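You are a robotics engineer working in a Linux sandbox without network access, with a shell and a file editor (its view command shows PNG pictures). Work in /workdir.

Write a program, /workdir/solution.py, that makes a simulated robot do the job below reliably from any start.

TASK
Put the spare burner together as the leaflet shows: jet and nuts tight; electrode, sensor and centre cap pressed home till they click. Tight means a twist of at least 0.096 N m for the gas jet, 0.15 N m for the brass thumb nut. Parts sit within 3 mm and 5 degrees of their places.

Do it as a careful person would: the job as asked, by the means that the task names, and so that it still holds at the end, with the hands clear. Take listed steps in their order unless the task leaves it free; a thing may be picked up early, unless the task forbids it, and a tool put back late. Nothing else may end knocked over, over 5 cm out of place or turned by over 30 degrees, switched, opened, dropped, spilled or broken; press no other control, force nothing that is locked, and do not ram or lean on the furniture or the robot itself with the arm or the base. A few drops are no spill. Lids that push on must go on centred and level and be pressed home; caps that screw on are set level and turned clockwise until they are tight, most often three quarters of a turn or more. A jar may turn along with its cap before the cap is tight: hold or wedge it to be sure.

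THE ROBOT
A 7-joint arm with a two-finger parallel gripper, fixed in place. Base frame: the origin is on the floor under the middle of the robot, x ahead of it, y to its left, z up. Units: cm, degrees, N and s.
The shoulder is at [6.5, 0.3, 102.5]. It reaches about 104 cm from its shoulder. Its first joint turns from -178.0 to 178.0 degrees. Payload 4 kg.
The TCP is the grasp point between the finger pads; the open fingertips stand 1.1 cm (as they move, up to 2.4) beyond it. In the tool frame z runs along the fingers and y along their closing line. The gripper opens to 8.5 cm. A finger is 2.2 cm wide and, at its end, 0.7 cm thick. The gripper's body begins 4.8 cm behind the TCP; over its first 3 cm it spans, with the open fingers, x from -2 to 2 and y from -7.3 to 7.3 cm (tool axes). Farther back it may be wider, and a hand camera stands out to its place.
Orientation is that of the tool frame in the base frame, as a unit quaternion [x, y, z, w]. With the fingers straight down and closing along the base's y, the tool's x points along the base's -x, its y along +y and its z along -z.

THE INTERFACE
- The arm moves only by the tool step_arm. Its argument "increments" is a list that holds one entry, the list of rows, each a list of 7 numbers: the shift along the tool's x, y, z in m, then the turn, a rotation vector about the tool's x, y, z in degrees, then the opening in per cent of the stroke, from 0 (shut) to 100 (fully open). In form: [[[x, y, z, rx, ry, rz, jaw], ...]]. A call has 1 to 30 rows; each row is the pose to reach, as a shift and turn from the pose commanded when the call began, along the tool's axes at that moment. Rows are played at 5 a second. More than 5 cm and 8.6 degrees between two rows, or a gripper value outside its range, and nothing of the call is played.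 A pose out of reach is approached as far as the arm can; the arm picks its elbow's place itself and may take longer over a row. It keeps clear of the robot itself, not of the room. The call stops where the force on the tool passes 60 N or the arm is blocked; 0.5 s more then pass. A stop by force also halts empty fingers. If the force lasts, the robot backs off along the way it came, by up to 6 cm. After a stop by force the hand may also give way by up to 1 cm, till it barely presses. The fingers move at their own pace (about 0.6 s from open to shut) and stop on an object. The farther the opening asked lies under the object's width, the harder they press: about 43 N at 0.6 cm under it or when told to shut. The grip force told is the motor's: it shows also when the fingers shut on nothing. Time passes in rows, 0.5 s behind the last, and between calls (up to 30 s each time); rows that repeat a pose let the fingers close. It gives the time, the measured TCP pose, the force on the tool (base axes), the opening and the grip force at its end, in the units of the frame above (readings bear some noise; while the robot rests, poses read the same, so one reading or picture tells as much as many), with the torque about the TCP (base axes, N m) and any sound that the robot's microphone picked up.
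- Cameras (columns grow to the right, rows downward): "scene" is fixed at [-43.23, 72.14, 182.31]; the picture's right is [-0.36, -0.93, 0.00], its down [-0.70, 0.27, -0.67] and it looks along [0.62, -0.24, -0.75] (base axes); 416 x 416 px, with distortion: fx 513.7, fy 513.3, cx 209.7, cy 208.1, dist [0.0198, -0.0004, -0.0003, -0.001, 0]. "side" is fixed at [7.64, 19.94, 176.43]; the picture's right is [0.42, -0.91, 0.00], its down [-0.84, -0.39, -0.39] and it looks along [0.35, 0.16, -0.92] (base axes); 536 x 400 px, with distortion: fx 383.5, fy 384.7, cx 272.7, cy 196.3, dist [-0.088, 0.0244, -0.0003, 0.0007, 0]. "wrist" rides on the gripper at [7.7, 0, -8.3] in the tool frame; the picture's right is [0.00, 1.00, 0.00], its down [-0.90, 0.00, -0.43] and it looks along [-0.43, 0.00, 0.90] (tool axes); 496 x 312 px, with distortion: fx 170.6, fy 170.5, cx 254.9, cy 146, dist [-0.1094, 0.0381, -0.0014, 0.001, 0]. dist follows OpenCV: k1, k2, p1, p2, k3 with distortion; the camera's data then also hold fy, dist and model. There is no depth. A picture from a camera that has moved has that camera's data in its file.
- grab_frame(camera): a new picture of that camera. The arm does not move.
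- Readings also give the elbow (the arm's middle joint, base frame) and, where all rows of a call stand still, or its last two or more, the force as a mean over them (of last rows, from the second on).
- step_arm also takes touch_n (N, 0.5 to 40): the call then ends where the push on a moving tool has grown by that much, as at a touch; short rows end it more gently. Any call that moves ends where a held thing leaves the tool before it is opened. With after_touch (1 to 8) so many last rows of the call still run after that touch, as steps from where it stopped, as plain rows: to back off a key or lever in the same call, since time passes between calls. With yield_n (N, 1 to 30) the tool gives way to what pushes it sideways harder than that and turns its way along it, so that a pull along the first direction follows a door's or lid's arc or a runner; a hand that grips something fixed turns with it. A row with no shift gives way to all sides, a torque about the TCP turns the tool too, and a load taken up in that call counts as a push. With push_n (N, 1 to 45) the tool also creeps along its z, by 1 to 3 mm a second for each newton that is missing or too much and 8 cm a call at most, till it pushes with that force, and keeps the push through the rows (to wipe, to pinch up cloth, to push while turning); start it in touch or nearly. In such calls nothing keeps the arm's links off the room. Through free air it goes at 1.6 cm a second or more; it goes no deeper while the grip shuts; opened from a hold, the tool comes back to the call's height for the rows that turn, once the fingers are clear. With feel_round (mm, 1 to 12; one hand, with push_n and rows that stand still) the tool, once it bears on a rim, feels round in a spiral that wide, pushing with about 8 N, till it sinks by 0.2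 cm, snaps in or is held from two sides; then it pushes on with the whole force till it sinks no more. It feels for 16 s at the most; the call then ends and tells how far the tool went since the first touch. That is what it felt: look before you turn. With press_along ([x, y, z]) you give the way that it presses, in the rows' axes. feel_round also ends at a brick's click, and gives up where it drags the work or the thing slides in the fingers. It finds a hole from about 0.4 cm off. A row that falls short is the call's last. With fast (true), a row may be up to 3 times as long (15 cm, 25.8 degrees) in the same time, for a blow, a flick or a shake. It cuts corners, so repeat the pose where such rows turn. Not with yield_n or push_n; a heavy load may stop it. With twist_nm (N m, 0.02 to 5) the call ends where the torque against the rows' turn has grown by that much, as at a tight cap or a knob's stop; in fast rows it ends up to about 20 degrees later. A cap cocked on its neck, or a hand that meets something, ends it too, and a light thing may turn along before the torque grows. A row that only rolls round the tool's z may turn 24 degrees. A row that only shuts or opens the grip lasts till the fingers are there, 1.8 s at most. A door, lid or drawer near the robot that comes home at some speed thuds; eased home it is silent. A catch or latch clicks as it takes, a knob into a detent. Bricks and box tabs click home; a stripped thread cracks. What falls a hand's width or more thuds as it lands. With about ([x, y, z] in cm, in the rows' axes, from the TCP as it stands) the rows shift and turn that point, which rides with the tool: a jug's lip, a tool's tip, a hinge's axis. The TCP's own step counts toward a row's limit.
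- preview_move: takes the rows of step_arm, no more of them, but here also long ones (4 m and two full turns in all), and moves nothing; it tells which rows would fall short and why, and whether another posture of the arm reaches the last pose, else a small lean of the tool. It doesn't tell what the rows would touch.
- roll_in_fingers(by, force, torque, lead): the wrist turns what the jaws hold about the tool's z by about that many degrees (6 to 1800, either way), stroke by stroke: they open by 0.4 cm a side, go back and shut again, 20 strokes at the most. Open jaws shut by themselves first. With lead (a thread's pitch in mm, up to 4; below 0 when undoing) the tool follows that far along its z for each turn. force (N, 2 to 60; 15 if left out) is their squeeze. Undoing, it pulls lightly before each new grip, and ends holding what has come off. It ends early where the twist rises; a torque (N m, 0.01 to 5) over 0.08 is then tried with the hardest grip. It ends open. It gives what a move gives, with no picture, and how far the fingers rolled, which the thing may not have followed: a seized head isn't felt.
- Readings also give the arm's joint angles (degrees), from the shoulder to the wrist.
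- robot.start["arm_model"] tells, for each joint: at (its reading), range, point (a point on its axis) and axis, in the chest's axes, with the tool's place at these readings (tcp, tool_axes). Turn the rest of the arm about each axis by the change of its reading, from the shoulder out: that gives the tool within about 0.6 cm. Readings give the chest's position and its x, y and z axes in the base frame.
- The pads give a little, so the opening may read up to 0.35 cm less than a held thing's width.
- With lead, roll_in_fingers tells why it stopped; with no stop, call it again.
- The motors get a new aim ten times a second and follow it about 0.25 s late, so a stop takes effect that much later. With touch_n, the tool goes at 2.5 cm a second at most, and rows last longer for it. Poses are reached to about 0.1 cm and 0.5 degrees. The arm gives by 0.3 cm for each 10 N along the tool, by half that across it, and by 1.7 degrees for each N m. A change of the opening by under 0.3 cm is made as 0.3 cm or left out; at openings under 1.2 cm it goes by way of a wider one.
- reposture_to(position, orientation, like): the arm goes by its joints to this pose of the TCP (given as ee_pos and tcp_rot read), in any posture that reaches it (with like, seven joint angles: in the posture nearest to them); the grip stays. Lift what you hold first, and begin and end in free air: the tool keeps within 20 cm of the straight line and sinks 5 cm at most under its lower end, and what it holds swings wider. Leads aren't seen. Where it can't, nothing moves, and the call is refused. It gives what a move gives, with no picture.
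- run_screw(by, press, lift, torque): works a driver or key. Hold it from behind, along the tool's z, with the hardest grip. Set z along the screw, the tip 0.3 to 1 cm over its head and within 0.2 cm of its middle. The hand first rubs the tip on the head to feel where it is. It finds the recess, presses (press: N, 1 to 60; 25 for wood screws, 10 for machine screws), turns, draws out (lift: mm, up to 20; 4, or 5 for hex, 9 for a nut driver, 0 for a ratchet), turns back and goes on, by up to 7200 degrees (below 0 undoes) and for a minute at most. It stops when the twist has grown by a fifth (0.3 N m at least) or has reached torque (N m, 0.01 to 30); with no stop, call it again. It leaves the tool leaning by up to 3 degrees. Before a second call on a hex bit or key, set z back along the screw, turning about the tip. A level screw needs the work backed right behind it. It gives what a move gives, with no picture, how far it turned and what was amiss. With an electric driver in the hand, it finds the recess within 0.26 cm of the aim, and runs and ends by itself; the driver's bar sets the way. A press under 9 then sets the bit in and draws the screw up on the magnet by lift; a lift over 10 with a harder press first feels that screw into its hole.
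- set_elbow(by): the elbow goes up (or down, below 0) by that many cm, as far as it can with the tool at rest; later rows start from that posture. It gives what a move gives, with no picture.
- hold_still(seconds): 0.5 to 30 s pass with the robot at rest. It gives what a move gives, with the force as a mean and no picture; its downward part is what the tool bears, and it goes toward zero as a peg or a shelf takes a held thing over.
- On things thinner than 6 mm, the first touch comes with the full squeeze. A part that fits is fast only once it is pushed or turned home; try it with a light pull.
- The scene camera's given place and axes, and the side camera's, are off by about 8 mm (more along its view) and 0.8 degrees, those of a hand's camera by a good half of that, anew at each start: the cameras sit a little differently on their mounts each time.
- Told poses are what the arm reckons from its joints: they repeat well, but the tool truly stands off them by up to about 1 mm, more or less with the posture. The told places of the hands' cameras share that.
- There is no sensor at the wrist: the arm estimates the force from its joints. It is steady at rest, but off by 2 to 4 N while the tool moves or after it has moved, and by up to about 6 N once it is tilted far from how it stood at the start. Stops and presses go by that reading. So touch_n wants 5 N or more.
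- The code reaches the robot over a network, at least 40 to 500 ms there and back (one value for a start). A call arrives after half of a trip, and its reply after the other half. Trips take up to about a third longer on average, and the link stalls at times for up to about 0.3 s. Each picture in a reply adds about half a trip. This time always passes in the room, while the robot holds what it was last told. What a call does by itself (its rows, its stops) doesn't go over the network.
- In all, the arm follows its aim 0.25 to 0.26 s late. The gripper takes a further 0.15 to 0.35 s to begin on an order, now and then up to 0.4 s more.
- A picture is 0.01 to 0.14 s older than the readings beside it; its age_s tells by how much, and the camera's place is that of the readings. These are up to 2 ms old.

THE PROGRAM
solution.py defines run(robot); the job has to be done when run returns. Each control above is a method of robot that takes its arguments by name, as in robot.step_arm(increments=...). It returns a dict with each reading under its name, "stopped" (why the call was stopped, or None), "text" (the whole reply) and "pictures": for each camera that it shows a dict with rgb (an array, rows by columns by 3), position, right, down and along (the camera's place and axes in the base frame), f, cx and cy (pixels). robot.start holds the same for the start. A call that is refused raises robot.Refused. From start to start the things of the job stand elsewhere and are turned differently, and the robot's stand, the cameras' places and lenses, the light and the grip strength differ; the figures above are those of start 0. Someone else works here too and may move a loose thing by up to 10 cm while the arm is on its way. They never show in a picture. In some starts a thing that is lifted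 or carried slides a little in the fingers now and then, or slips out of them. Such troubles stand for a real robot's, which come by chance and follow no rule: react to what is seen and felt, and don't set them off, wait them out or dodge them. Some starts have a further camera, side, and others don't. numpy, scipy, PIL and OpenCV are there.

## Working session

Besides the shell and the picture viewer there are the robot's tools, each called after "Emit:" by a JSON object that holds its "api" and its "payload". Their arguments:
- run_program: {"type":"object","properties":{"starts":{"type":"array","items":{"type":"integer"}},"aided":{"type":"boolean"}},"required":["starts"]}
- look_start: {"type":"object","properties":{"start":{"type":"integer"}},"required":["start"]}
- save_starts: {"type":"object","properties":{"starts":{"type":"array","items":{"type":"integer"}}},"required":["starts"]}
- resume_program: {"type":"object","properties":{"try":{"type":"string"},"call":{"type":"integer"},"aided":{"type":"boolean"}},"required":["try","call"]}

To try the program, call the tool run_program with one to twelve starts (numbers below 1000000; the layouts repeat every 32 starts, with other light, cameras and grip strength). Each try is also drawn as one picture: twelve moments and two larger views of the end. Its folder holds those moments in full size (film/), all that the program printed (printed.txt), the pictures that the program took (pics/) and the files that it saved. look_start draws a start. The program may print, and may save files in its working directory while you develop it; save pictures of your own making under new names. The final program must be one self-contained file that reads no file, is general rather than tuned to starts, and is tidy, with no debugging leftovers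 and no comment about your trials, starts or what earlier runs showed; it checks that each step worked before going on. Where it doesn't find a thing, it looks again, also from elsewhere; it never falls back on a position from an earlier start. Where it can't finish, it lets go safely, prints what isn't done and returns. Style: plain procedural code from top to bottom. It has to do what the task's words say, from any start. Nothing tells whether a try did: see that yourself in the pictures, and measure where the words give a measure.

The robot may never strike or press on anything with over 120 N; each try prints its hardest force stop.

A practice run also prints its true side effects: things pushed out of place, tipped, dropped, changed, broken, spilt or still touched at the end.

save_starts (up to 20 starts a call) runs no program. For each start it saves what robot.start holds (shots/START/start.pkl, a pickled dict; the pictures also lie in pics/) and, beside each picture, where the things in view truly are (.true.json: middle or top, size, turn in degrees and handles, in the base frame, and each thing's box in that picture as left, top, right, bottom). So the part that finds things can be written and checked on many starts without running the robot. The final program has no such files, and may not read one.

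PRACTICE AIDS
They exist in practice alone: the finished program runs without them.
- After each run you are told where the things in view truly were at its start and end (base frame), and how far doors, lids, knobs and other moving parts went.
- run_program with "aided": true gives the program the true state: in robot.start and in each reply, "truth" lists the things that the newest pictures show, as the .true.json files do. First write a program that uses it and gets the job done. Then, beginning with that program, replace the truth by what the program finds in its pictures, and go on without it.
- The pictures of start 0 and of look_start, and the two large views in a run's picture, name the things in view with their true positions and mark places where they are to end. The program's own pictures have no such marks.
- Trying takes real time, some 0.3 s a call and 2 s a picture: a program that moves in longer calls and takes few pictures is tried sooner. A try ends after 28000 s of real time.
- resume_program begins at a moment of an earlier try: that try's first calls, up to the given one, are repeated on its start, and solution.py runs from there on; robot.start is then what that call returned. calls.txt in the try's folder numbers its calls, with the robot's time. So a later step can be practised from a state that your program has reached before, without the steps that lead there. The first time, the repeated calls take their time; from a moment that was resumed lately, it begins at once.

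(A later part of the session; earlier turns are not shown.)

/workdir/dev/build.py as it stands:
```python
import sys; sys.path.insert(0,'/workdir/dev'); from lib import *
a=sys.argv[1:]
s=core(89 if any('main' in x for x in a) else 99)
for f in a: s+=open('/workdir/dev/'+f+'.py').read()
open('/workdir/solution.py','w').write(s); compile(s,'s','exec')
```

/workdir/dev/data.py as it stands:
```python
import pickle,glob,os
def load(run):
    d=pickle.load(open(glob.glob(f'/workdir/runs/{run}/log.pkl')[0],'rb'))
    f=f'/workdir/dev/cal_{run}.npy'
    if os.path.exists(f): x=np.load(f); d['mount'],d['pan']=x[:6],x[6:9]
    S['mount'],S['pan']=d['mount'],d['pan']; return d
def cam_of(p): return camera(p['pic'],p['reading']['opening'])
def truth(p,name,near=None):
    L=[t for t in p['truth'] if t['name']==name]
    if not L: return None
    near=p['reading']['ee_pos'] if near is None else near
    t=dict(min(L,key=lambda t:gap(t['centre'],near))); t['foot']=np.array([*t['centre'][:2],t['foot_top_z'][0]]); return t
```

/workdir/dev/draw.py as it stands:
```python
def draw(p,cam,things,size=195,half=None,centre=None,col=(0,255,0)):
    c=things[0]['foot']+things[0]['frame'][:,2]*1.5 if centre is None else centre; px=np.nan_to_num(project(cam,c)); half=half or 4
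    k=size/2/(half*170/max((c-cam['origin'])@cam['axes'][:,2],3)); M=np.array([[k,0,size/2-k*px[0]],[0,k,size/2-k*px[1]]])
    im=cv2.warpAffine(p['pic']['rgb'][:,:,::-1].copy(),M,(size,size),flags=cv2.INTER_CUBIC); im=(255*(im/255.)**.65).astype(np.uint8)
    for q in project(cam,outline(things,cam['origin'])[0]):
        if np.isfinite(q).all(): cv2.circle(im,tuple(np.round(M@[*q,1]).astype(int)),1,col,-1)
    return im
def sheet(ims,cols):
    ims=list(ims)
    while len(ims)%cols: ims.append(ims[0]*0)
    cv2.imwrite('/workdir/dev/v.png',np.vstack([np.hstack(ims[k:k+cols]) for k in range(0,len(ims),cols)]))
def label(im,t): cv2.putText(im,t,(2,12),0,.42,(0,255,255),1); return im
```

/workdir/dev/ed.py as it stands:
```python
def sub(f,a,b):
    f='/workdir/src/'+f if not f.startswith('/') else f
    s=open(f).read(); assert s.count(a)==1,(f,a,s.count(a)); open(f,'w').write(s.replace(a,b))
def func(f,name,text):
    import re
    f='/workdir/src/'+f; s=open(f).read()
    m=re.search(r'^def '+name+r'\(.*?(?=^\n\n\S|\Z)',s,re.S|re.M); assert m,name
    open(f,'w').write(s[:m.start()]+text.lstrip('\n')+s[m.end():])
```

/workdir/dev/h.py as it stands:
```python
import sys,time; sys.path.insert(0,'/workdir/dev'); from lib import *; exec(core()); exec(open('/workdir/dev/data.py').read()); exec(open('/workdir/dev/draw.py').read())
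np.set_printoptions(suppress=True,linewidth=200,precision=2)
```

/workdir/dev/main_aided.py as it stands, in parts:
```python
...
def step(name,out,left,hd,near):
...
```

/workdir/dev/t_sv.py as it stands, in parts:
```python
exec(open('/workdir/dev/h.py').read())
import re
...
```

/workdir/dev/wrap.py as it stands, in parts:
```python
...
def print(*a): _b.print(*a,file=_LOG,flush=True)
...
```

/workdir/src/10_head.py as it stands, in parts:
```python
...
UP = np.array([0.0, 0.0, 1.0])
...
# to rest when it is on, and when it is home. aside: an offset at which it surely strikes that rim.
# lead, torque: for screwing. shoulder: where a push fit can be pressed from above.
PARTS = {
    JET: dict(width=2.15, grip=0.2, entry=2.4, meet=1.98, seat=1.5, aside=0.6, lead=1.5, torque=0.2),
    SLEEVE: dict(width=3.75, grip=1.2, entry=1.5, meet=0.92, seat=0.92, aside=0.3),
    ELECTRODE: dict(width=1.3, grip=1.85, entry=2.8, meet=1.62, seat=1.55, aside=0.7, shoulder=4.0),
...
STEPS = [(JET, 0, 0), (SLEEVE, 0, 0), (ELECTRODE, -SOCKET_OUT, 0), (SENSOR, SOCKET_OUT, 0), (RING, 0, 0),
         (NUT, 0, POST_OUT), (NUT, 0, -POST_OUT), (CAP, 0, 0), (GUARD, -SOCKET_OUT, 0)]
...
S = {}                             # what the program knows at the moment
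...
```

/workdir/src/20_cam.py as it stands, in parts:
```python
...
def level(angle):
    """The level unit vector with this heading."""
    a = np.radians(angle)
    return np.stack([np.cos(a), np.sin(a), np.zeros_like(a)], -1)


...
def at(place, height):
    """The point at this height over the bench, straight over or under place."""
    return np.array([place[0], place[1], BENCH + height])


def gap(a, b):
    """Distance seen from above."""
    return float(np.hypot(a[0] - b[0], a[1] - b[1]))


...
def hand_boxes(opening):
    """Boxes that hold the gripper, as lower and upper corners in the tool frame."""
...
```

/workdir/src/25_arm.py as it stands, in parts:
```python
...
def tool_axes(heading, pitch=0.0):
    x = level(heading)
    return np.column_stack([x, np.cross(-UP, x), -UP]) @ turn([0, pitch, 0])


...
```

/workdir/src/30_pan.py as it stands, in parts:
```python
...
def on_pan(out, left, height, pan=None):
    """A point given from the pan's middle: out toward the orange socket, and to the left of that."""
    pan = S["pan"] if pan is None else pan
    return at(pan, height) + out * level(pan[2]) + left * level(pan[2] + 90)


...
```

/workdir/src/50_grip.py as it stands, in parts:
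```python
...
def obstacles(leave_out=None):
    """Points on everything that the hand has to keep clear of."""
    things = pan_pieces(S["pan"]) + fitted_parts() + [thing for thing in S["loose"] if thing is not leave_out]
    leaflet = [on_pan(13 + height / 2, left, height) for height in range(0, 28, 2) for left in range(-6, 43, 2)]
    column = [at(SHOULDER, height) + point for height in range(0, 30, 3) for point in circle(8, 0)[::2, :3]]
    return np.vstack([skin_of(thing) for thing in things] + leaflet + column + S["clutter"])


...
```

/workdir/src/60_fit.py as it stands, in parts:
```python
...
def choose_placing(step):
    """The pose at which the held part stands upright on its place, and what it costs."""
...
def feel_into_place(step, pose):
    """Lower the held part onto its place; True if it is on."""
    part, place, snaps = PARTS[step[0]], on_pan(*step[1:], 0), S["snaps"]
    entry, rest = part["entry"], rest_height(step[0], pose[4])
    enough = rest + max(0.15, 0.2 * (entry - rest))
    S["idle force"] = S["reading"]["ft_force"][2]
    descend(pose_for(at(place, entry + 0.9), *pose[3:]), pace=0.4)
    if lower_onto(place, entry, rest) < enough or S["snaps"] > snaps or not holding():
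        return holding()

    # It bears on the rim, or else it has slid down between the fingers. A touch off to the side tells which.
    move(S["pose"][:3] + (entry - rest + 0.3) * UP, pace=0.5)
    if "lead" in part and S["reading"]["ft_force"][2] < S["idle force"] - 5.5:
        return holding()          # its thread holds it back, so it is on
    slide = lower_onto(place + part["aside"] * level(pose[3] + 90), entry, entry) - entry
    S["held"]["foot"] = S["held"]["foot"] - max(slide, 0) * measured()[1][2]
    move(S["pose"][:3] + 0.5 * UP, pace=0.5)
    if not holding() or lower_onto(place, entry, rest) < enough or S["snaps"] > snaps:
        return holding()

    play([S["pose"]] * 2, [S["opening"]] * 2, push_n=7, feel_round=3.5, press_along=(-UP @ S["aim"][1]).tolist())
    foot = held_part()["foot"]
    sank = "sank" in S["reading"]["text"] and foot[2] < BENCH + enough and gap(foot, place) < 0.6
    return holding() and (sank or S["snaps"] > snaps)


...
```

```bash
cd /workdir; python3 - <<'E'
import pickle,glob,numpy as np
seen={}
for f in sorted(glob.glob('/workdir/runs/0[23][0-9]_start*/log.pkl'))[::-1]:
    k=int(f.split('start')[1].split('/')[0])%32
    if k in seen: continue
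    d=pickle.load(open(f,'rb')); L=P=None
    for p in d['pics'][:12]:
        for t in p['truth'] or []:
            if t['name']=='burner leaflet' and L is None: L=t
            if t['name']=='burner pan' and P is None: P=t
    if L is None or P is None: continue
    a=np.radians(P['yaw']+90); o=np.array([np.cos(a),np.sin(a)]); l=np.array([-o[1],o[0]])
    b=np.radians(L['yaw']); u=np.array([np.cos(b),np.sin(b)]); v=np.array([-u[1],u[0]])
    c=np.array(L['centre'][:2])-P['centre'][:2]
    cs=[c+s*21*u+t*9.65*v for s in (1,-1) for t in (-1,1)]
    seen[k]=[(round(x@o,1),round(x@l,1)) for x in cs]
for v in sorted(set(map(tuple,seen.values()))): print([(float(a),float(b)) for a,b in v],[k for k in seen if tuple(seen[k])==v])
E
```

```text
[(10.1, -4.6), (29.3, -6.6), (14.5, 37.2), (33.7, 35.1)] [21]
[(11.2, -4.4), (30.4, -6.1), (14.8, 37.5), (34.1, 35.8)] [27]
[(11.3, -4.7), (30.5, -5.7), (13.5, 37.2), (32.7, 36.2)] [26]
[(11.9, -2.9), (31.1, -4.9), (16.3, 38.9), (35.5, 36.9)] [23]
[(14.1, -3.0), (33.4, -3.0), (14.1, 39.0), (33.4, 39.0)] [19]
[(14.1, -2.7), (33.4, -2.1), (12.6, 39.2), (31.9, 39.9)] [25]
[(14.2, -3.0), (33.5, -3.0), (14.2, 39.0), (33.5, 39.0)] [5, 3]
[(14.3, -3.0), (33.6, -3.0), (14.3, 39.0), (33.6, 39.0)] [14, 10, 22, 17, 9, 20, 2, 1, 0, 31, 30, 29, 28, 11, 8, 6, 4, 13, 12, 7, 24, 18, 16, 15]
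```

```bash
cd /workdir; cat > dev/t.py <<'E'
exec(open('/workdir/dev/h.py').read())
import re
for f in sorted(glob.glob('/workdir/runs/0[23][0-9]_start*/log.pkl')):
    run=f.split('/')[3]; k=int(run.split('start')[1])%32
    if int(run[:3])<22: continue
    d=pickle.load(open(f,'rb')); Ls=[t for p in d['pics'] for t in p['truth'] or [] if t['name']=='burner leaflet']
    if not Ls: continue
    mv=gap(Ls[0]['centre'],Ls[-1]['centre'])
    if mv>0.15 or k in (21,23,26,27):
        L=Ls[0]; u=level(L['yaw']+0.0); v=np.cross(UP,u); c=at(L['centre'],0)
        pts=np.array([c+s*u+(-9.65+h*0.5)*v+h*UP for s in np.arange(-21,21.1,1) for h in np.arange(0,26.6,1)])
        best=(99,)
        for l in open(f.replace('log.pkl','log.txt')):
            m=re.search(r'#(\d+) (\w+) t=.*p=\[(.*?)\] h=(\S+) .* o=(\S+)',l)
            if not m: continue
            tcp=np.array(m[3].split(','),float); ax=tool_axes(float(m[4]))
            boxes=np.vstack([hand_boxes(float(m[5])), [[[2, -4, -12], [10, 4, -6.3]], [[-4.6, -4.6, -36], [4.6, 4.6, -12]]]])
            loc=((pts-tcp)@ax)[:,None]
            room=np.linalg.norm(np.maximum(np.maximum(boxes[:, 0] - loc, loc - boxes[:, 1]), 0), axis=2).min()
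            best=min(best,(round(room,1),m[1],m[2],m[4]))
        print(run,k,f'moved {mv:.1f}',best)
E
python3 dev/t.py
```

```text
022_start27 27 moved 0.0 (np.float64(0.4), '257', 'sink', '90.0')
023_start21 21 moved 0.0 (np.float64(0.0), '194', 'descend', '75.2')
023_start23 23 moved 0.0 (np.float64(0.0), '242', 'sink', '0.2')
024_start38 6 moved 2.1 (np.float64(0.0), '696', 'travel', '62.4')
025_start55 23 moved 0.0 (np.float64(0.1), '145', 'descend', '-30.2')
025_start58 26 moved 0.0 (np.float64(0.0), '283', 'descend', '60.1')
027_start85 21 moved 0.0 (np.float64(0.0), '224', 'set_fingers', '89.6')
027_start87 23 moved 0.0 (np.float64(1.1), '215', 'sink', '45.2')
027_start90 26 moved 0.0 (np.float64(0.2), '224', 'sink', '90.2')
027_start91 27 moved 0.0 (np.float64(0.3), '226', 'sink', '89.8')
029_start2 2 moved 1.2 (np.float64(0.0), '892', 'travel', '43.9')
031_start27 27 moved 0.0 (np.float64(0.0), '546', 'travel', '178.6')
031_start55 23 moved 0.0 (np.float64(0.0), '149', 'descend', '-30.3')
031_start58 26 moved 0.0 (np.float64(0.7), '303', 'sink', '90.1')
032_start27 27 moved 0.0 (np.float64(0.0), '608', 'descend', '58.0')
032_start59 27 moved 1.7 (np.float64(0.0), '492', 'travel', '5.3')
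```

```bash
cd /workdir; cat > dev/t.py <<'E'
exec(open('/workdir/dev/h.py').read())
src=open('/workdir/src/50_grip.py').read()
import re
ob=re.search(r'^def obstacles.*?(?=^\n\ndef)',src,re.S|re.M)[0]
for run in ('023_start21','023_start23','027_start90','027_start91','030_start92','030_start95','030_start99','030_start201','030_start98','030_start202'):
    d=load(run); out=[]
    for p in d['pics']:
        if p['tag'].startswith('put_on'):
            S.update(pickle.loads(pickle.dumps(p['state']))); step=STEPS[len(S['done'])]; r=[]
            for o,l in ((13,-6),(11.5,-8),(10.5,-8)):
                exec(ob.replace('13 +',f'{o} +').replace('range(-6',f'range({l}'))
                pose,c=choose_placing(step); r.append((round(pose[3]-S['pan'][2]),round(pose[4]),round(float(c),1)))
            if len({x[:2] for x in r})>1: out.append((step[0][-6:],r))
    print(run,out)
E
python3 dev/t.py
```

```text
023_start21 [('sensor', [(30, 10, 0.2), (30, 10, 0.2), (45, 10, 0.2)])]
023_start23 [('sensor', [(0, 0, 0.3), (60, 0, 0.4), (60, 0, 0.4)])]
027_start90 [('sensor', [(45, 0, 0.2), (60, 0, 0.3), (60, 0, 0.3)])]
027_start91 [('sensor', [(45, 0, 0.2), (60, 0, 0.3), (60, 0, 0.3)])]
030_start92 [('sensor', [(45, 0, 0.2), (60, 0, 0.3), (60, 0, 0.3)])]
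030_start95 []
030_start99 [('sensor', [(30, 10, 0.1), (30, 10, 0.1), (45, 10, 0.2)])]
030_start201 []
030_start98 [('sensor', [(30, 0, 0.2), (60, 0, 0.3), (60, 0, 0.3)])]
030_start202 [('sensor', [(45, 0, 0.2), (45, 0, 0.3), (-60, 0, 0.6)])]
```

```bash
cd /workdir; python3 - <<'E'
import sys; sys.path.insert(0,'/workdir/dev')
from ed import *
sub('50_grip.py','leaflet = [on_pan(13 + height / 2, left, height) for height in range(0, 28, 2) for left in range(-6, 43, 2)]',
 'leaflet = [on_pan(11.5 + height / 2, left, height) for height in range(0, 28, 2) for left in range(-8, 43, 2)]')
E
cp -r src dev/old/src_033; python3 dev/build.py wrap; awk 'length>120' src/*.py
```

```text
(no output)
```

Emit:
{"api": "run_program", "payload": {"starts": [213,215,218,219,204,205,206,207,208,209,210,211], "aided": true}}

```text
start 213: the program ran to its end; ended at 1148 s after 513 calls; force stops 0; side effects: none; picture: runs/033_start213/film.png
truly, at the start (base frame, cm): air sleeve middle [42.8, 28.2, 75.4], turned -89.0 degrees; burner ring middle [21.6, 69.0, 75.5], turned 43.0 degrees; spark guard middle [56.1, 39.6, 77.1], turned -108.0 degrees; gas jet middle [45.2, 33.8, 74.9], turned -44.0 degrees; centre cap middle [29.6, 27.7, 74.7], turned 53.0 degrees; spark electrode middle [53.7, 49.5, 77.0], turned -11.0 degrees; flame sensor middle [59.2, 48.4, 77.1], turned -11.0 degrees; brass thumb nut middle [9.3, 50.1, 75.1], turned 34.0 degrees; brass thumb nut middle [16.6, 45.4, 75.1], turned -157.0 degrees; burner pan middle [34.7, 53.4, 76.5], turned -45.0 degrees; lamp board middle [-4.5, 81.3, 74.8], turned -45.0 degrees; burner leaflet middle [39.4, 79.7, 87.3], turned -51.0 degrees
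truly, at the end (base frame, cm): air sleeve middle [34.7, 53.4, 76.3], turned -90.0 degrees; burner ring middle [34.7, 53.4, 79.3], turned -45.0 degrees; spark guard middle [29.1, 47.9, 78.0], turned -62.0 degrees; gas jet middle [34.7, 53.4, 76.4], turned -45.0 degrees; centre cap middle [34.7, 53.4, 80.9], turned 68.0 degrees; spark electrode middle [29.2, 47.9, 78.0], turned 18.0 degrees; flame sensor middle [40.2, 58.9, 78.1], turned 10.0 degrees; brass thumb nut middle [40.5, 47.5, 79.2], turned 6.0 degrees; brass thumb nut middle [28.9, 59.2, 79.2], turned -172.0 degrees; burner pan middle [34.7, 53.4, 76.5], turned -45.0 degrees; probe holder middle [56.4, 49.0, 75.0], turned -12.0 degrees; burner leaflet middle [39.4, 79.7, 87.3], turned -51.0 degrees

start 215: the program ran to its end; ended at 926 s after 470 calls; force stops 0; side effects: none; picture: runs/033_start215/film.png
truly, at the start (base frame, cm): air sleeve middle [65.9, -18.2, 75.4], turned -6.0 degrees; burner ring middle [49.7, 27.5, 75.5], turned 1.0 degrees; spark guard middle [38.9, -21.2, 77.1], turned -19.0 degrees; gas jet middle [32.4, -6.8, 74.9], turned 138.0 degrees; centre cap middle [31.4, -14.9, 74.7], turned 124.0 degrees; spark electrode middle [56.7, -10.6, 77.0], turned -90.0 degrees; flame sensor middle [56.7, -16.2, 77.1], turned -90.0 degrees; brass thumb nut middle [36.5, 36.7, 75.1], turned 96.0 degrees; brass thumb nut middle [30.4, 23.3, 75.1], turned 37.0 degrees; probe holder middle [56.7, -13.4, 75.0], turned -90.0 degrees; burner pan middle [48.2, 6.1, 76.5], turned -90.0 degrees
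truly, at the end (base frame, cm): air sleeve middle [48.1, 6.0, 76.3], turned 115.0 degrees; burner ring middle [48.1, 6.1, 79.3], turned -90.0 degrees; spark guard middle [40.4, 6.0, 78.0], turned -4.0 degrees; gas jet middle [48.2, 6.0, 76.4], turned 136.0 degrees; centre cap middle [48.1, 6.1, 80.9], turned 138.0 degrees; spark electrode middle [40.4, 6.0, 78.0], turned -60.0 degrees; flame sensor middle [56.0, 6.0, 78.1], turned -63.0 degrees; brass thumb nut middle [48.2, -2.2, 79.2], turned 156.0 degrees; brass thumb nut middle [48.2, 14.2, 79.2], turned 53.0 degrees; burner pan middle [48.2, 6.0, 76.5], turned -90.0 degrees; probe holder middle [56.7, -13.4, 75.0], turned -90.0 degrees; burner leaflet middle [71.9, 23.1, 87.3], turned -96.0 degrees

start 218: the program ran to its end; ended at 910 s after 435 calls; force stops 0; side effects: none; picture: runs/033_start218/film.png
truly, at the start (base frame, cm): air sleeve middle [34.3, 25.4, 75.4], turned 2.0 degrees; burner ring middle [26.7, 63.6, 75.5], turned 45.0 degrees; spark guard middle [46.9, 17.0, 77.1], turned -112.0 degrees; gas jet middle [13.6, 48.5, 74.9], turned 168.0 degrees; centre cap middle [49.4, 27.9, 74.7], turned 132.0 degrees; spark electrode middle [58.5, 42.9, 77.0], turned -52.0 degrees; flame sensor middle [61.9, 38.5, 77.1], turned -52.0 degrees; brass thumb nut middle [20.9, 45.4, 75.1], turned -22.0 degrees; brass thumb nut middle [39.5, 22.2, 75.1], turned 103.0 degrees
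truly, at the end (base frame, cm): air sleeve middle [39.6, 48.4, 76.3], turned 2.0 degrees; burner ring middle [39.7, 48.4, 79.3], turned -45.0 degrees; spark guard middle [34.1, 42.9, 78.0], turned -112.0 degrees; gas jet middle [39.7, 48.4, 76.4], turned 135.0 degrees; centre cap middle [39.7, 48.4, 80.9], turned 147.0 degrees; spark electrode middle [34.2, 42.9, 78.0], turned -52.0 degrees; flame sensor middle [45.2, 53.9, 78.1], turned -37.0 degrees; brass thumb nut middle [33.9, 54.2, 79.2], turned -22.0 degrees; brass thumb nut middle [45.5, 42.6, 79.2], turned 56.0 degrees; burner pan middle [39.7, 48.4, 76.5], turned -45.0 degrees; probe holder middle [60.2, 40.7, 75.0], turned -52.0 degrees; burner leaflet middle [44.1, 75.1, 87.3], turned -48.0 degrees

start 219: the program ran to its end; ended at 1001 s after 496 calls; force stops 0; side effects: none; picture: runs/033_start219/film.png
truly, at the start (base frame, cm): air sleeve middle [46.9, 30.6, 75.4], turned 132.0 degrees; burner ring middle [21.6, 68.7, 75.5], turned 43.0 degrees; spark guard middle [63.1, 54.5, 77.1], turned -91.0 degrees; gas jet middle [14.9, 46.1, 74.9], turned 147.0 degrees; centre cap middle [36.6, 29.6, 74.7], turned -116.0 degrees; spark electrode middle [54.7, 49.3, 77.0], turned -70.0 degrees; flame sensor middle [56.5, 44.0, 77.1], turned -70.0 degrees; brass thumb nut middle [30.3, 32.9, 75.1], turned 170.0 degrees; brass thumb nut middle [0.3, 59.7, 75.1], turned 37.0 degrees; burner pan middle [34.7, 53.4, 76.5], turned -45.0 degrees; probe holder middle [55.6, 46.6, 75.0], turned -70.0 degrees
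truly, at the end (base frame, cm): air sleeve middle [34.7, 53.4, 76.3], turned 132.0 degrees; burner ring middle [34.7, 53.4, 79.3], turned -45.0 degrees; spark guard middle [29.1, 47.9, 78.0], turned 44.0 degrees; gas jet middle [34.7, 53.4, 76.4], turned 75.0 degrees; centre cap middle [34.7, 53.4, 80.9], turned -101.0 degrees; spark electrode middle [29.2, 47.9, 78.0], turned -71.0 degrees; flame sensor middle [40.2, 58.9, 78.1], turned -61.0 degrees; brass thumb nut middle [28.9, 59.2, 79.2], turned -174.0 degrees; brass thumb nut middle [40.5, 47.6, 79.2], turned 36.0 degrees; burner pan middle [34.7, 53.4, 76.5], turned -45.0 degrees; probe holder middle [55.6, 46.7, 75.0], turned -71.0 degrees; burner leaflet middle [39.6, 80.5, 87.3], turned -50.0 degrees

start 204: the program ran to its end; ended at 916 s after 434 calls; force stops 0; side effects: none; picture: runs/033_start204/film.png
truly, at the start (base frame, cm): air sleeve middle [66.7, 26.0, 75.4], turned -152.0 degrees; burner ring middle [25.0, 57.2, 75.5], turned 76.0 degrees; spark guard middle [52.4, 17.6, 77.1], turned 38.0 degrees; gas jet middle [45.1, 24.1, 74.9], turned -51.0 degrees; centre cap middle [34.9, 23.5, 74.7], turned 148.0 degrees; spark electrode middle [67.7, 45.7, 77.0], turned -47.0 degrees; flame sensor middle [71.5, 41.6, 77.1], turned -47.0 degrees; brass thumb nut middle [12.8, 44.2, 75.1], turned -3.0 degrees; brass thumb nut middle [25.7, 40.2, 75.1], turned 27.0 degrees; burner pan middle [44.7, 43.4, 76.5], turned -45.0 degrees; lamp board middle [5.5, 71.3, 74.8], turned -45.0 degrees
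truly, at the end (base frame, cm): air sleeve middle [44.7, 43.4, 76.3], turned -106.0 degrees; burner ring middle [44.6, 43.3, 79.3], turned -45.0 degrees; spark guard middle [39.2, 37.9, 78.0], turned 39.0 degrees; gas jet middle [44.7, 43.4, 76.4], turned -59.0 degrees; centre cap middle [44.6, 43.4, 80.9], turned -92.0 degrees; spark electrode middle [39.2, 37.9, 78.0], turned -30.0 degrees; flame sensor middle [50.2, 48.9, 78.1], turned -78.0 degrees; brass thumb nut middle [50.5, 37.6, 79.2], turned -29.0 degrees; brass thumb nut middle [38.9, 49.2, 79.2], turned 26.0 degrees; burner pan middle [44.7, 43.4, 76.5], turned -45.0 degrees; probe holder middle [69.5, 43.8, 75.0], turned -47.0 degrees; burner leaflet middle [48.9, 73.0, 87.3], turned -45.0 degrees

start 205: the program ran to its end; ended at 941 s after 432 calls; force stops 0; side effects: none; picture: runs/033_start205/film.png
truly, at the start (base frame, cm): air sleeve middle [36.8, 23.0, 75.4], turned -131.0 degrees; burner ring middle [29.4, 60.2, 75.5], turned 51.0 degrees; spark guard middle [59.3, 24.8, 77.1], turned 61.0 degrees; gas jet middle [47.0, 24.3, 74.9], turned -89.0 degrees; centre cap middle [53.8, 18.0, 74.7], turned -179.0 degrees; spark electrode middle [69.2, 44.5, 77.0], turned -82.0 degrees; flame sensor middle [70.0, 38.9, 77.1], turned -82.0 degrees; brass thumb nut middle [21.5, 43.7, 75.1], turned -97.0 degrees; brass thumb nut middle [16.0, 45.9, 75.1], turned -170.0 degrees; lamp board middle [5.5, 71.3, 74.8], turned -45.0 degrees; burner pan middle [44.7, 43.4, 76.5], turned -45.0 degrees; black thumb nut middle [-8.9, 73.7, 74.8], turned -45.0 degrees; black thumb nut middle [-4.8, 77.8, 74.8], turned -45.0 degrees
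truly, at the end (base frame, cm): air sleeve middle [44.7, 43.4, 76.3], turned -131.0 degrees; burner ring middle [44.7, 43.4, 79.3], turned -45.0 degrees; spark guard middle [39.2, 37.9, 78.0], turned 62.0 degrees; gas jet middle [44.7, 43.4, 76.4], turned -99.0 degrees; centre cap middle [44.7, 43.4, 80.9], turned -148.0 degrees; spark electrode middle [39.2, 37.9, 78.0], turned -82.0 degrees; flame sensor middle [50.3, 48.9, 78.1], turned -68.0 degrees; brass thumb nut middle [38.9, 49.2, 79.2], turned -98.0 degrees; brass thumb nut middle [50.5, 37.5, 79.2], turned 176.0 degrees; burner pan middle [44.7, 43.4, 76.5], turned -45.0 degrees; probe holder middle [69.6, 41.7, 75.0], turned -81.0 degrees; burner leaflet middle [48.9, 73.0, 87.3], turned -45.0 degrees

start 206: the program ran to its end; ended at 916 s after 446 calls; force stops 0; side effects: none; picture: runs/033_start206/film.png
truly, at the start (base frame, cm): air sleeve middle [52.9, 13.7, 75.4], turned 27.0 degrees; burner ring middle [27.2, 52.0, 75.5], turned 57.0 degrees; spark guard middle [39.9, 15.2, 77.1], turned -91.0 degrees; gas jet middle [47.3, 10.0, 74.9], turned -32.0 degrees; centre cap middle [66.5, 24.6, 74.7], turned -178.0 degrees; spark electrode middle [65.6, 33.7, 77.0], turned -15.0 degrees; flame sensor middle [71.0, 32.3, 77.1], turned -15.0 degrees; brass thumb nut middle [46.5, 17.3, 75.1], turned 132.0 degrees; brass thumb nut middle [26.1, 30.6, 75.1], turned 54.0 degrees; burner pan middle [44.7, 38.4, 76.5], turned -45.0 degrees; burner leaflet middle [48.9, 68.0, 87.3], turned -45.0 degrees; probe holder middle [68.3, 33.0, 75.0], turned -15.0 degrees
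truly, at the end (base frame, cm): air sleeve middle [44.7, 38.3, 76.3], turned 118.0 degrees; burner ring middle [44.7, 38.3, 79.3], turned -45.0 degrees; spark guard middle [39.3, 32.8, 78.0], turned -76.0 degrees; gas jet middle [44.7, 38.4, 76.4], turned -30.0 degrees; centre cap middle [44.7, 38.3, 80.9], turned -167.0 degrees; spark electrode middle [39.2, 32.8, 78.0], turned 4.0 degrees; flame sensor middle [50.2, 43.9, 78.1], turned 16.0 degrees; brass thumb nut middle [50.6, 32.6, 79.2], turned 178.0 degrees; brass thumb nut middle [38.9, 44.1, 79.2], turned 68.0 degrees; burner pan middle [44.7, 38.4, 76.5], turned -45.0 degrees; probe holder middle [68.3, 32.9, 75.0], turned -14.0 degrees; burner leaflet middle [48.9, 68.0, 87.3], turned -45.0 degrees

start 207: the program ran to its end; ended at 1157 s after 631 calls; force stops 0; side effects: none; picture: runs/033_start207/film.png
truly, at the start (base frame, cm): air sleeve middle [63.8, 56.6, 75.4], turned -115.0 degrees; burner ring middle [21.9, 66.6, 75.5], turned 54.0 degrees; spark guard middle [55.8, 34.2, 77.1], turned -52.0 degrees; gas jet middle [14.7, 48.9, 74.9], turned -103.0 degrees; centre cap middle [46.4, 28.7, 74.7], turned 45.0 degrees; spark electrode middle [57.5, 47.6, 77.0], turned -45.0 degrees; flame sensor middle [61.5, 43.6, 77.1], turned -45.0 degrees; brass thumb nut middle [19.6, 49.6, 75.1], turned -162.0 degrees; brass thumb nut middle [36.7, 32.7, 75.1], turned 34.0 degrees; burner pan middle [39.7, 53.4, 76.5], turned -45.0 degrees; probe holder middle [59.5, 45.6, 75.0], turned -45.0 degrees
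truly, at the end (base frame, cm): air sleeve middle [39.7, 53.4, 76.3], turned -97.0 degrees; burner ring middle [39.7, 53.4, 79.3], turned -45.0 degrees; spark guard middle [34.1, 47.8, 78.0], turned -7.0 degrees; gas jet middle [39.7, 53.4, 76.4], turned -120.0 degrees; centre cap middle [39.7, 53.4, 80.9], turned 69.0 degrees; spark electrode middle [34.2, 47.9, 78.0], turned -45.0 degrees; flame sensor middle [45.2, 58.9, 78.1], turned 15.0 degrees; brass thumb nut middle [33.9, 59.2, 79.2], turned -155.0 degrees; brass thumb nut middle [45.5, 47.6, 79.2], turned -119.0 degrees; burner pan middle [39.7, 53.4, 76.5], turned -45.0 degrees; probe holder middle [59.5, 45.6, 75.0], turned -45.0 degrees; burner leaflet middle [43.9, 83.0, 87.3], turned -45.0 degrees

start 208: the program ran to its end; ended at 1006 s after 452 calls; force stops 0; side effects: none; picture: runs/033_start208/film.png
truly, at the start (base frame, cm): air sleeve middle [39.6, 21.8, 75.4], turned 63.0 degrees; burner ring middle [19.0, 67.5, 75.5], turned 49.0 degrees; spark guard middle [40.7, 28.9, 77.1], turned -110.0 degrees; gas jet middle [29.7, 32.8, 74.9], turned 145.0 degrees; centre cap middle [55.9, 56.1, 74.7], turned -59.0 degrees; spark electrode middle [54.8, 47.4, 77.0], turned -52.0 degrees; flame sensor middle [58.3, 43.0, 77.1], turned -52.0 degrees; brass thumb nut middle [2.5, 57.2, 75.1], turned -58.0 degrees; brass thumb nut middle [14.7, 53.4, 75.1], turned 101.0 degrees; probe holder middle [56.6, 45.2, 75.0], turned -52.0 degrees; burner pan middle [34.7, 53.4, 76.5], turned -45.0 degrees
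truly, at the end (base frame, cm): air sleeve middle [34.8, 53.4, 76.3], turned 62.0 degrees; burner ring middle [34.7, 53.4, 79.3], turned -45.0 degrees; spark guard middle [29.2, 47.8, 78.0], turned -63.0 degrees; gas jet middle [34.8, 53.4, 76.4], turned 136.0 degrees; centre cap middle [34.7, 53.4, 80.9], turned 17.0 degrees; spark electrode middle [29.2, 47.9, 78.0], turned -37.0 degrees; flame sensor middle [40.3, 58.9, 78.1], turned -54.0 degrees; brass thumb nut middle [40.6, 47.6, 79.2], turned -63.0 degrees; brass thumb nut middle [29.0, 59.2, 79.2], turned 102.0 degrees; burner pan middle [34.8, 53.4, 76.5], turned -45.0 degrees; probe holder middle [56.6, 45.2, 75.0], turned -52.0 degrees; burner leaflet middle [38.9, 83.0, 87.3], turned -45.0 degrees

start 209: the program ran to its end; ended at 896 s after 444 calls; force stops 0; side effects: none; picture: runs/033_start209/film.png
truly, at the start (base frame, cm): air sleeve middle [63.4, 28.4, 75.4], turned 11.0 degrees; burner ring middle [31.1, 59.6, 75.5], turned 50.0 degrees; spark guard middle [61.0, 22.4, 77.1], turned 87.0 degrees; gas jet middle [30.3, 39.4, 74.9], turned 172.0 degrees; centre cap middle [54.0, 20.5, 74.7], turned -119.0 degrees; spark electrode middle [67.2, 40.0, 77.0], turned -12.0 degrees; flame sensor middle [72.7, 38.8, 77.1], turned -12.0 degrees; brass thumb nut middle [24.8, 44.8, 75.1], turned -47.0 degrees; brass thumb nut middle [46.3, 29.0, 75.1], turned 44.0 degrees; burner pan middle [49.7, 48.4, 76.5], turned -45.0 degrees; lamp board middle [10.5, 76.3, 74.8], turned -45.0 degrees
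truly, at the end (base frame, cm): air sleeve middle [49.8, 48.4, 76.3], turned 12.0 degrees; burner ring middle [49.8, 48.4, 79.3], turned -45.0 degrees; spark guard middle [44.4, 42.9, 78.0], turned 87.0 degrees; gas jet middle [49.8, 48.3, 76.4], turned 166.0 degrees; centre cap middle [49.8, 48.4, 80.9], turned -89.0 degrees; spark electrode middle [44.3, 42.8, 78.0], turned -11.0 degrees; flame sensor middle [55.3, 53.9, 78.1], turned -11.0 degrees; brass thumb nut middle [55.6, 42.6, 79.2], turned -68.0 degrees; brass thumb nut middle [44.0, 54.1, 79.2], turned 66.0 degrees; burner pan middle [49.8, 48.3, 76.5], turned -45.0 degrees; probe holder middle [69.9, 39.4, 75.0], turned -12.0 degrees; burner leaflet middle [53.9, 78.0, 87.3], turned -45.0 degrees

start 210: the program ran to its end; ended at 955 s after 434 calls; force stops 0; side effects: none; picture: runs/033_start210/film.png
truly, at the start (base frame, cm): air sleeve middle [60.1, 44.2, 75.4], turned -150.0 degrees; burner ring middle [25.4, 69.2, 75.5], turned 42.0 degrees; spark guard middle [52.9, 38.4, 77.1], turned -48.0 degrees; gas jet middle [34.4, 34.5, 74.9], turned -39.0 degrees; centre cap middle [41.1, 26.0, 74.7], turned 47.0 degrees; spark electrode middle [60.8, 56.0, 77.0], turned -47.0 degrees; flame sensor middle [64.6, 51.9, 77.1], turned -47.0 degrees; brass thumb nut middle [21.1, 49.0, 75.1], turned 47.0 degrees; brass thumb nut middle [28.9, 33.2, 75.1], turned -31.0 degrees; burner pan middle [39.7, 53.4, 76.5], turned -45.0 degrees
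truly, at the end (base frame, cm): air sleeve middle [39.7, 53.3, 76.3], turned -150.0 degrees; burner ring middle [39.6, 53.3, 79.3], turned -45.0 degrees; spark guard middle [34.2, 47.8, 78.0], turned -62.0 degrees; gas jet middle [39.7, 53.3, 76.4], turned -45.0 degrees; centre cap middle [39.6, 53.3, 80.9], turned 138.0 degrees; spark electrode middle [34.2, 47.8, 78.0], turned 28.0 degrees; flame sensor middle [45.2, 58.8, 78.1], turned -18.0 degrees; brass thumb nut middle [45.5, 47.5, 79.2], turned 47.0 degrees; brass thumb nut middle [33.9, 59.1, 79.2], turned -20.0 degrees; burner pan middle [39.7, 53.3, 76.5], turned -45.0 degrees; probe holder middle [62.7, 54.0, 75.0], turned -47.0 degrees; burner leaflet middle [43.9, 83.0, 87.3], turned -45.0 degrees

start 211: the program ran to its end; ended at 1270 s after 593 calls; force stops 0; side effects: none; picture: runs/033_start211/film.png
truly, at the start (base frame, cm): air sleeve middle [44.9, -18.6, 75.4], turned -133.0 degrees; burner ring middle [49.7, 26.1, 75.5], turned 0.0 degrees; spark guard middle [41.3, -10.2, 77.1], turned -68.0 degrees; gas jet middle [51.5, -16.3, 74.9], turned -135.0 degrees; centre cap middle [33.7, -15.7, 74.7], turned 162.0 degrees; spark electrode middle [62.9, -10.9, 77.0], turned -89.0 degrees; flame sensor middle [63.0, -16.5, 77.1], turned -89.0 degrees; brass thumb nut middle [29.8, -2.3, 75.1], turned 127.0 degrees; brass thumb nut middle [27.1, 19.6, 75.1], turned -116.0 degrees; burner pan middle [48.2, 6.1, 76.5], turned -90.0 degrees; burner leaflet middle [72.0, 24.1, 87.3], turned -90.0 degrees; lamp board middle [40.2, 53.6, 74.8], turned -90.0 degrees; pink filter middle [54.7, 53.6, 74.6], turned -90.0 degrees
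truly, at the end (base frame, cm): air sleeve middle [48.3, 6.1, 76.3], turned -99.0 degrees; burner ring middle [48.2, 6.2, 79.3], turned -90.0 degrees; spark guard middle [40.4, 6.1, 78.0], turned -69.0 degrees; gas jet middle [48.2, 6.1, 76.4], turned -119.0 degrees; centre cap middle [48.2, 6.2, 80.9], turned 178.0 degrees; spark electrode middle [40.4, 6.1, 78.0], turned -90.0 degrees; flame sensor middle [56.0, 6.1, 78.1], turned -121.0 degrees; brass thumb nut middle [48.2, 14.3, 79.2], turned 100.0 degrees; brass thumb nut middle [48.2, -2.1, 79.2], turned -142.0 degrees; burner pan middle [48.2, 6.1, 76.5], turned -90.0 degrees; probe holder middle [63.0, -13.6, 75.0], turned -89.0 degrees; burner leaflet middle [72.0, 24.1, 87.3], turned -90.0 degrees
```

```bash
cd /workdir; python3 dev/s.py 033 | sed 's/ lean[^ ]*//g; s/carry_over! //g; s/noplace set_down/sd/g; s/pick_up!/P!/g' | cut -c1-300; for f in runs/033_start*/log.txt; do echo $f $(grep -c "rose to the torque" $f) $(grep -ciE "heard.*(snap|click)" $f) $(grep -ioE "heard[^']*" $f | sort | uniq -c | tr '\n' ';'); done | cut -c1-250
```

```text
033_start204 tall |jet S f2 |sleeve f2 |electrode f2 p1 |sensor f2 p1 |ring f2 |nut f1 |nut f1 |cap f2 p1 |guard f2 OK 915.9
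033_start205 tall |jet S f1 |sleeve f2 |electrode f2 p1 |sensor f2 p1 |ring f2 |nut f1 |nut f1 |cap f2 p1 |guard f2 OK 940.9
033_start206 tall |jet S f1 |sleeve f2 |electrode f2 p1 |sensor f2 p1 |ring f2 |nut f1 |nut f1 |cap f2 p1 |guard f2 OK 916.1
033_start207 tall |jet S f1 |sleeve SLIP S rest0 f2 |electrode f2 p1 |sensor f2 p1 |ring f2 |nut f1 |nut SLIP S rest90 sd rest0 f2 |cap f2 p1 |guard f2 OK 1156.5
033_start208 tall |jet S f2 |sleeve f2 |electrode f2 p1 |sensor f2 p1 |ring f2 |nut f1 |nut f1 |cap f4 p1 |guard f2 OK 1006.2
033_start209 tall |jet S f1 |sleeve f2 |electrode f2 p1 |sensor f2 p1 |ring f2 |nut f1 |nut f1 |cap f2 p1 |guard f2 OK 896.4
033_start210 tall |jet S f1 |sleeve f2 |electrode f2 p1 |sensor f2 p1 |ring f2 |nut f1 |nut f1 |cap f2 p1 |guard f2 OK 955.1
033_start211 tall |jet S f1 |sleeve f3! f3! f3! set_down rest0 f3 |electrode f2 p1 |sensor f2 p1 |ring f2 |nut f1 |nut f1 |cap f2 p1 |guard f2 OK 1269.7
033_start213 tall |jet S f1 |sleeve P! S f2 |electrode f2 p1 |sensor f2 p2 |ring f2 |nut f1 |nut f1 |cap f4 p1 |guard f2 OK 1147.8
033_start215 tall |jet S f1 |sleeve f2 |electrode f3 p1 |sensor f2 p2 |ring f2 |nut f1 |nut f1 |cap f2 p1 |guard f2 OK 925.8
033_start218 tall |jet S f1 |sleeve f2 |electrode f2 p1 |sensor f2 p1 |ring f2 |nut f1 |nut f1 |cap f2 p1 |guard f2 OK 909.5
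033_start219 tall |jet S P! S f1 |sleeve f2 |electrode f2 p1 |sensor f2 p2 |ring f2 |nut f1 |nut f1 |cap f2 p1 |guard f2 OK 1000.7
runs/033_start204/log.txt 3 3 3 heard: snap;
runs/033_start205/log.txt 3 3 3 heard: snap;
runs/033_start206/log.txt 3 3 3 heard: snap;
runs/033_start207/log.txt 3 3 3 heard: snap;
runs/033_start208/log.txt 3 3 3 heard: snap;
runs/033_start209/log.txt 3 3 3 heard: snap;
runs/033_start210/log.txt 3 3 3 heard: snap;
runs/033_start211/log.txt 3 3 3 heard: snap;
runs/033_start213/log.txt 3 3 3 heard: snap;
runs/033_start215/log.txt 3 3 3 heard: snap;
runs/033_start218/log.txt 3 3 3 heard: snap;
runs/033_start219/log.txt 3 3 3 heard: snap;
```

```bash
cd /workdir; awk "/== \(.air sleeve/,/== \(.spark el/" runs/033_start211/log.txt | grep -E "^>> (blank|pan_has|lower|feel|pick|close|choose_pl|resting|sink)|feel_into_place t|set_fingers|descend" | cut -c1-200 | head -60
```

```text
  #115 descend t=263.6 p=[45.05, -18.58, 77.53] h=89.8 F=[2.7, -1.5, -0.7] o=5.24 g=0.0 q3,7=-14,101 
  #116 set_fingers t=265.8 p=[45.05, -18.58, 77.53] h=89.8 F=[2.7, -1.6, -0.5] o=3.67 g=38.6 q3,7=-14,101 
>> close_on  -> True 
>> pick_up [air sleeve@[ 44.98 -18.6   74.  ] ax[0. 0. 1.] yaw0.0 s0.48] -> True TRUE [45.1, -18.6, 75.4] yaw -133.0 tilt 0
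>> choose_placing  -> [[48.27  6.16 78.45 75.09  0.  ], 0.09] 
>> blank_out  -> None air sleeve@[48.27  6.13 81.6 ] ax[0. 0. 1.] yaw-14.6 mid [48.27  6.13 83.  ] TRUE [48.3, 6.1, 82.8] yaw -149.0 tilt 0
>> pan_has_moved  -> False [48.26  6.15  0.01]
>> choose_placing  -> [[48.27  6.17 78.45 75.01  0.  ], 0.06] 
  #124 descend t=279.2 p=[48.29, 6.14, 79.96] h=74.7 F=[1.7, -0.2, -0.1] o=3.67 g=38.4 q3,7=-12,56 
>> sink [[-0.02 -0.    3.53], [48.26  6.15 75.  ], 5] -> [48.25  6.16 75.11] 
>> lower_onto  -> 1.11 
  #138 feel_into_place t=294.7 p=[48.31, 6.16, 79.45] h=74.7 F=[1.5, -0.5, -0.9] o=3.67 g=38.3 q3,7=-12,55 
>> sink [[-0.02 -0.    3.53], [47.97  6.23 75.25], 5] -> [48.07  6.18 75.5 ] 
>> lower_onto  -> 1.50 
  #146 feel_into_place t=303.7 p=[47.82, 6.33, 79.43] h=75.2 F=[1.1, 1.3, -0.7] o=3.67 g=37.9 q3,7=-12,55 
>> sink [[-0.02 -0.    3.53], [48.26  6.15 75.  ], 5] -> [48.26  6.14 75.11] 
>> lower_onto  -> 1.11 
  #155 feel_into_place t=320.0 p=[48.1, 6.05, 78.68] h=74.8 F=[1.2, -0.4, 0.8] o=3.67 g=38.6 q3,7=-12,55 ['the tool went since the first touch: [-0.16, -0.09, 0.03]', 'stopped in row 2: it sank and be
>> feel_into_place  -> False 
>> choose_placing  -> [[48.27  6.17 78.45 60.01  0.  ], 0.06] 
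>> blank_out  -> None air sleeve@[48.27  6.12 81.52] ax[ 0. -0.  1.] yaw-29.7 mid [48.27  6.12 82.92] TRUE [48.3, 6.1, 82.7] yaw -164.0 tilt 0
>> pan_has_moved  -> False [48.25  6.15  0.02]
>> choose_placing  -> [[48.26  6.17 78.45 60.02  0.  ], 0.04] 
  #163 descend t=331.5 p=[48.19, 6.15, 79.91] h=60.1 F=[2.7, 1.4, -0.8] o=3.67 g=38.2 q3,7=-9,43 
>> sink [[-0.02 -0.    3.53], [48.25  6.15 75.  ], 5] -> [48.24  6.14 75.57] 
>> lower_onto  -> 1.57 
  #172 feel_into_place t=341.6 p=[48.33, 6.17, 79.8] h=60.0 F=[1.4, 0.2, -2.6] o=3.67 g=38.6 q3,7=-9,43 
>> sink [[-0.02 -0.    3.53], [47.99  6.3  75.25], 5] -> [48.12  6.2  75.59] 
>> lower_onto  -> 1.59 
  #183 feel_into_place t=353.7 p=[48.08, 6.26, 79.45] h=59.8 F=[8.9, -5.7, -5.3] o=3.67 g=38.1 q3,7=-8,42 
>> sink [[-0.02 -0.01  3.62], [48.25  6.15 75.  ], 5] -> [48.24  6.18 75.48] 
>> lower_onto  -> 1.48 
  #191 feel_into_place t=369.4 p=[48.13, 6.06, 79.14] h=60.3 F=[0.9, 0.2, -0.9] o=3.67 g=38.4 q3,7=-10,44 ['the tool went since the first touch: [-0.15, -0.11, 0.03]', 'stopped in row 2: it sank and b
>> feel_into_place  -> False 
>> choose_placing  -> [[48.26  6.17 78.54 60.02  0.  ], 0.04] 
>> blank_out  -> None air sleeve@[48.23  6.11 81.53] ax[0. 0. 1.] yaw-30.1 mid [48.24  6.11 82.93] TRUE [48.2, 6.1, 82.4] yaw -165.0 tilt 0
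>> pan_has_moved  -> False [48.25  6.15  0.01]
>> choose_placing  -> [[48.27  6.17 78.54 60.01  0.  ], 0.04] 
  #199 descend t=380.8 p=[48.29, 6.21, 80.05] h=60.3 F=[1.7, -1.5, 0.4] o=3.67 g=38.1 q3,7=-10,42 
>> sink [[-0.02 -0.01  3.62], [48.25  6.15 75.  ], 5] -> [48.24  6.15 75.48] 
>> lower_onto  -> 1.48 
  #209 feel_into_place t=391.8 p=[48.37, 6.18, 79.88] h=60.0 F=[2.5, -0.4, -1.0] o=3.67 g=39.1 q3,7=-10,42 
>> sink [[-0.02 -0.01  3.62], [47.99  6.3  75.25], 5] -> [48.1   6.25 75.88] 
>> lower_onto  -> 1.88 
  #217 feel_into_place t=400.8 p=[47.95, 6.45, 79.84] h=60.0 F=[4.3, -1.4, -1.0] o=3.67 g=37.8 q3,7=-10,42 
>> sink [[-0.02 -0.01  4.  ], [48.25  6.15 75.  ], 5] -> [48.25  6.17 75.11] 
>> lower_onto  -> 1.11 
  #227 feel_into_place t=418.2 p=[48.09, 6.09, 79.13] h=59.7 F=[2.5, -0.2, -1.6] o=3.67 g=38.2 q3,7=-10,42 ['the tool went since the first touch: [-0.19, -0.11, 0.03]', 'stopped in row 2: it sank and 
>> feel_into_place  -> False 
  #233 descend t=429.6 p=[35.65, 21.1, 79.52] h=125.7 F=[0.7, -1.6, -2.3] o=3.67 g=38.5 q3,7=-18,70 
>> sink [[0. 0. 0.], [35.68 21.15 77.91], 5] -> [35.67 21.18 78.19] 
  #246 set_fingers t=444.0 p=[35.66, 21.17, 78.09] h=125.7 F=[2.7, -0.7, 0.6] o=5.27 g=0.1 q3,7=-17,69 
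>> resting  -> air sleeve@[35.81 21.14 74.  ] ax[0. 0. 1.] yaw0.0 TRUE [35.7, 21.2, 75.4] yaw -99.0 tilt 0
  #275 descend t=491.9 p=[35.77, 21.16, 77.49] h=75.2 F=[2.6, 0.2, -2.5] o=5.27 g=0.1 q3,7=-1,39 
  #276 set_fingers t=493.8 p=[35.79, 21.17, 77.53] h=74.9 F=[2.8, 0.0, -2.5] o=3.77 g=38.8 q3,7=-1,39 
>> close_on  -> True 
>> pick_up [air sleeve@[35.81 21.17 74.  ] ax[0. 0. 1.] yaw0.0] -> True TRUE [35.8, 21.1, 75.4] yaw -99.0 tilt 0
>> choose_placing  -> [[48.25  6.14 78.45 75.01  0.  ], 0.06] 
>> blank_out  -> None air sleeve@[48.28  6.09 81.6 ] ax[-0.    0.01  1.  ] yaw0.2 mid [48.27  6.1  83.  ] TRUE [48.2, 6.1, 83.0] yaw -99.0 tilt 0
>> pan_has_moved  -> False [48.25  6.15 -0.01]
```

```bash
cd /workdir; python3 - <<'E'
import sys; sys.path.insert(0,'/workdir/dev')
from ed import *
sub('10_head.py','meet=0.92, seat=0.92, aside=0.3),','meet=0.92, seat=0.92, aside=0.3, slack=0.38),')
sub('10_head.py','''# lead, torque: for screwing. shoulder: where a push fit can be pressed from above.
''','''# slack: how far over meet it surely is on. lead, torque: for screwing. shoulder: where a push fit can be
# pressed from above.
''')
sub('60_fit.py','enough = rest + max(0.15, 0.2 * (entry - rest))','enough = rest + max(part.get("slack", 0.15), 0.2 * (entry - rest))')
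E
grep -h -A3 "air sleeve" runs/0{22,23,26,27,30,33}_start*/log.txt >/dev/null; python3 - <<'E'
import glob,re,collections
R=collections.defaultdict(list)
for f in sorted(glob.glob('/workdir/runs/0[23]*_start*/log.txt')):
    if f.split('/')[3][:3] not in ('022','023','026','027','030','033'): continue
    step=None; cur=[]
    for l in open(f):
        if l.startswith('=='): step=l[5:14]
        if l.startswith('>> lower_onto'): cur.append(float(l.split('->')[1]))
        if l.startswith('>> feel_into_place'): R[step].append((cur,'True' in l)); cur=[]
for k,v in R.items():
    one=[c[0] for c,ok in v if len(c)==1]
    print(k,len(v),'first-time',len(one),min(one),max(one),'failed',[c for c,ok in v if not ok])
E
```

```text
gas jet', 63 first-time 57 1.9 2.0 failed []
air sleev 66 first-time 61 0.87 0.98 failed [[1.11, 1.5, 1.11], [1.57, 1.59, 1.48], [1.48, 1.88, 1.11]]
spark ele 64 first-time 57 1.54 1.81 failed [[2.64, 2.87, 2.54]]
flame sen 63 first-time 60 1.59 2.06 failed []
burner ri 63 first-time 63 3.7 3.85 failed []
brass thu 127 first-time 123 4.7 4.86 failed [[5.29, 5.42, 5.18]]
centre ca 63 first-time 49 6.16 6.53 failed []
spark gua 63 first-time 62 0.86 1.18 failed []
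```

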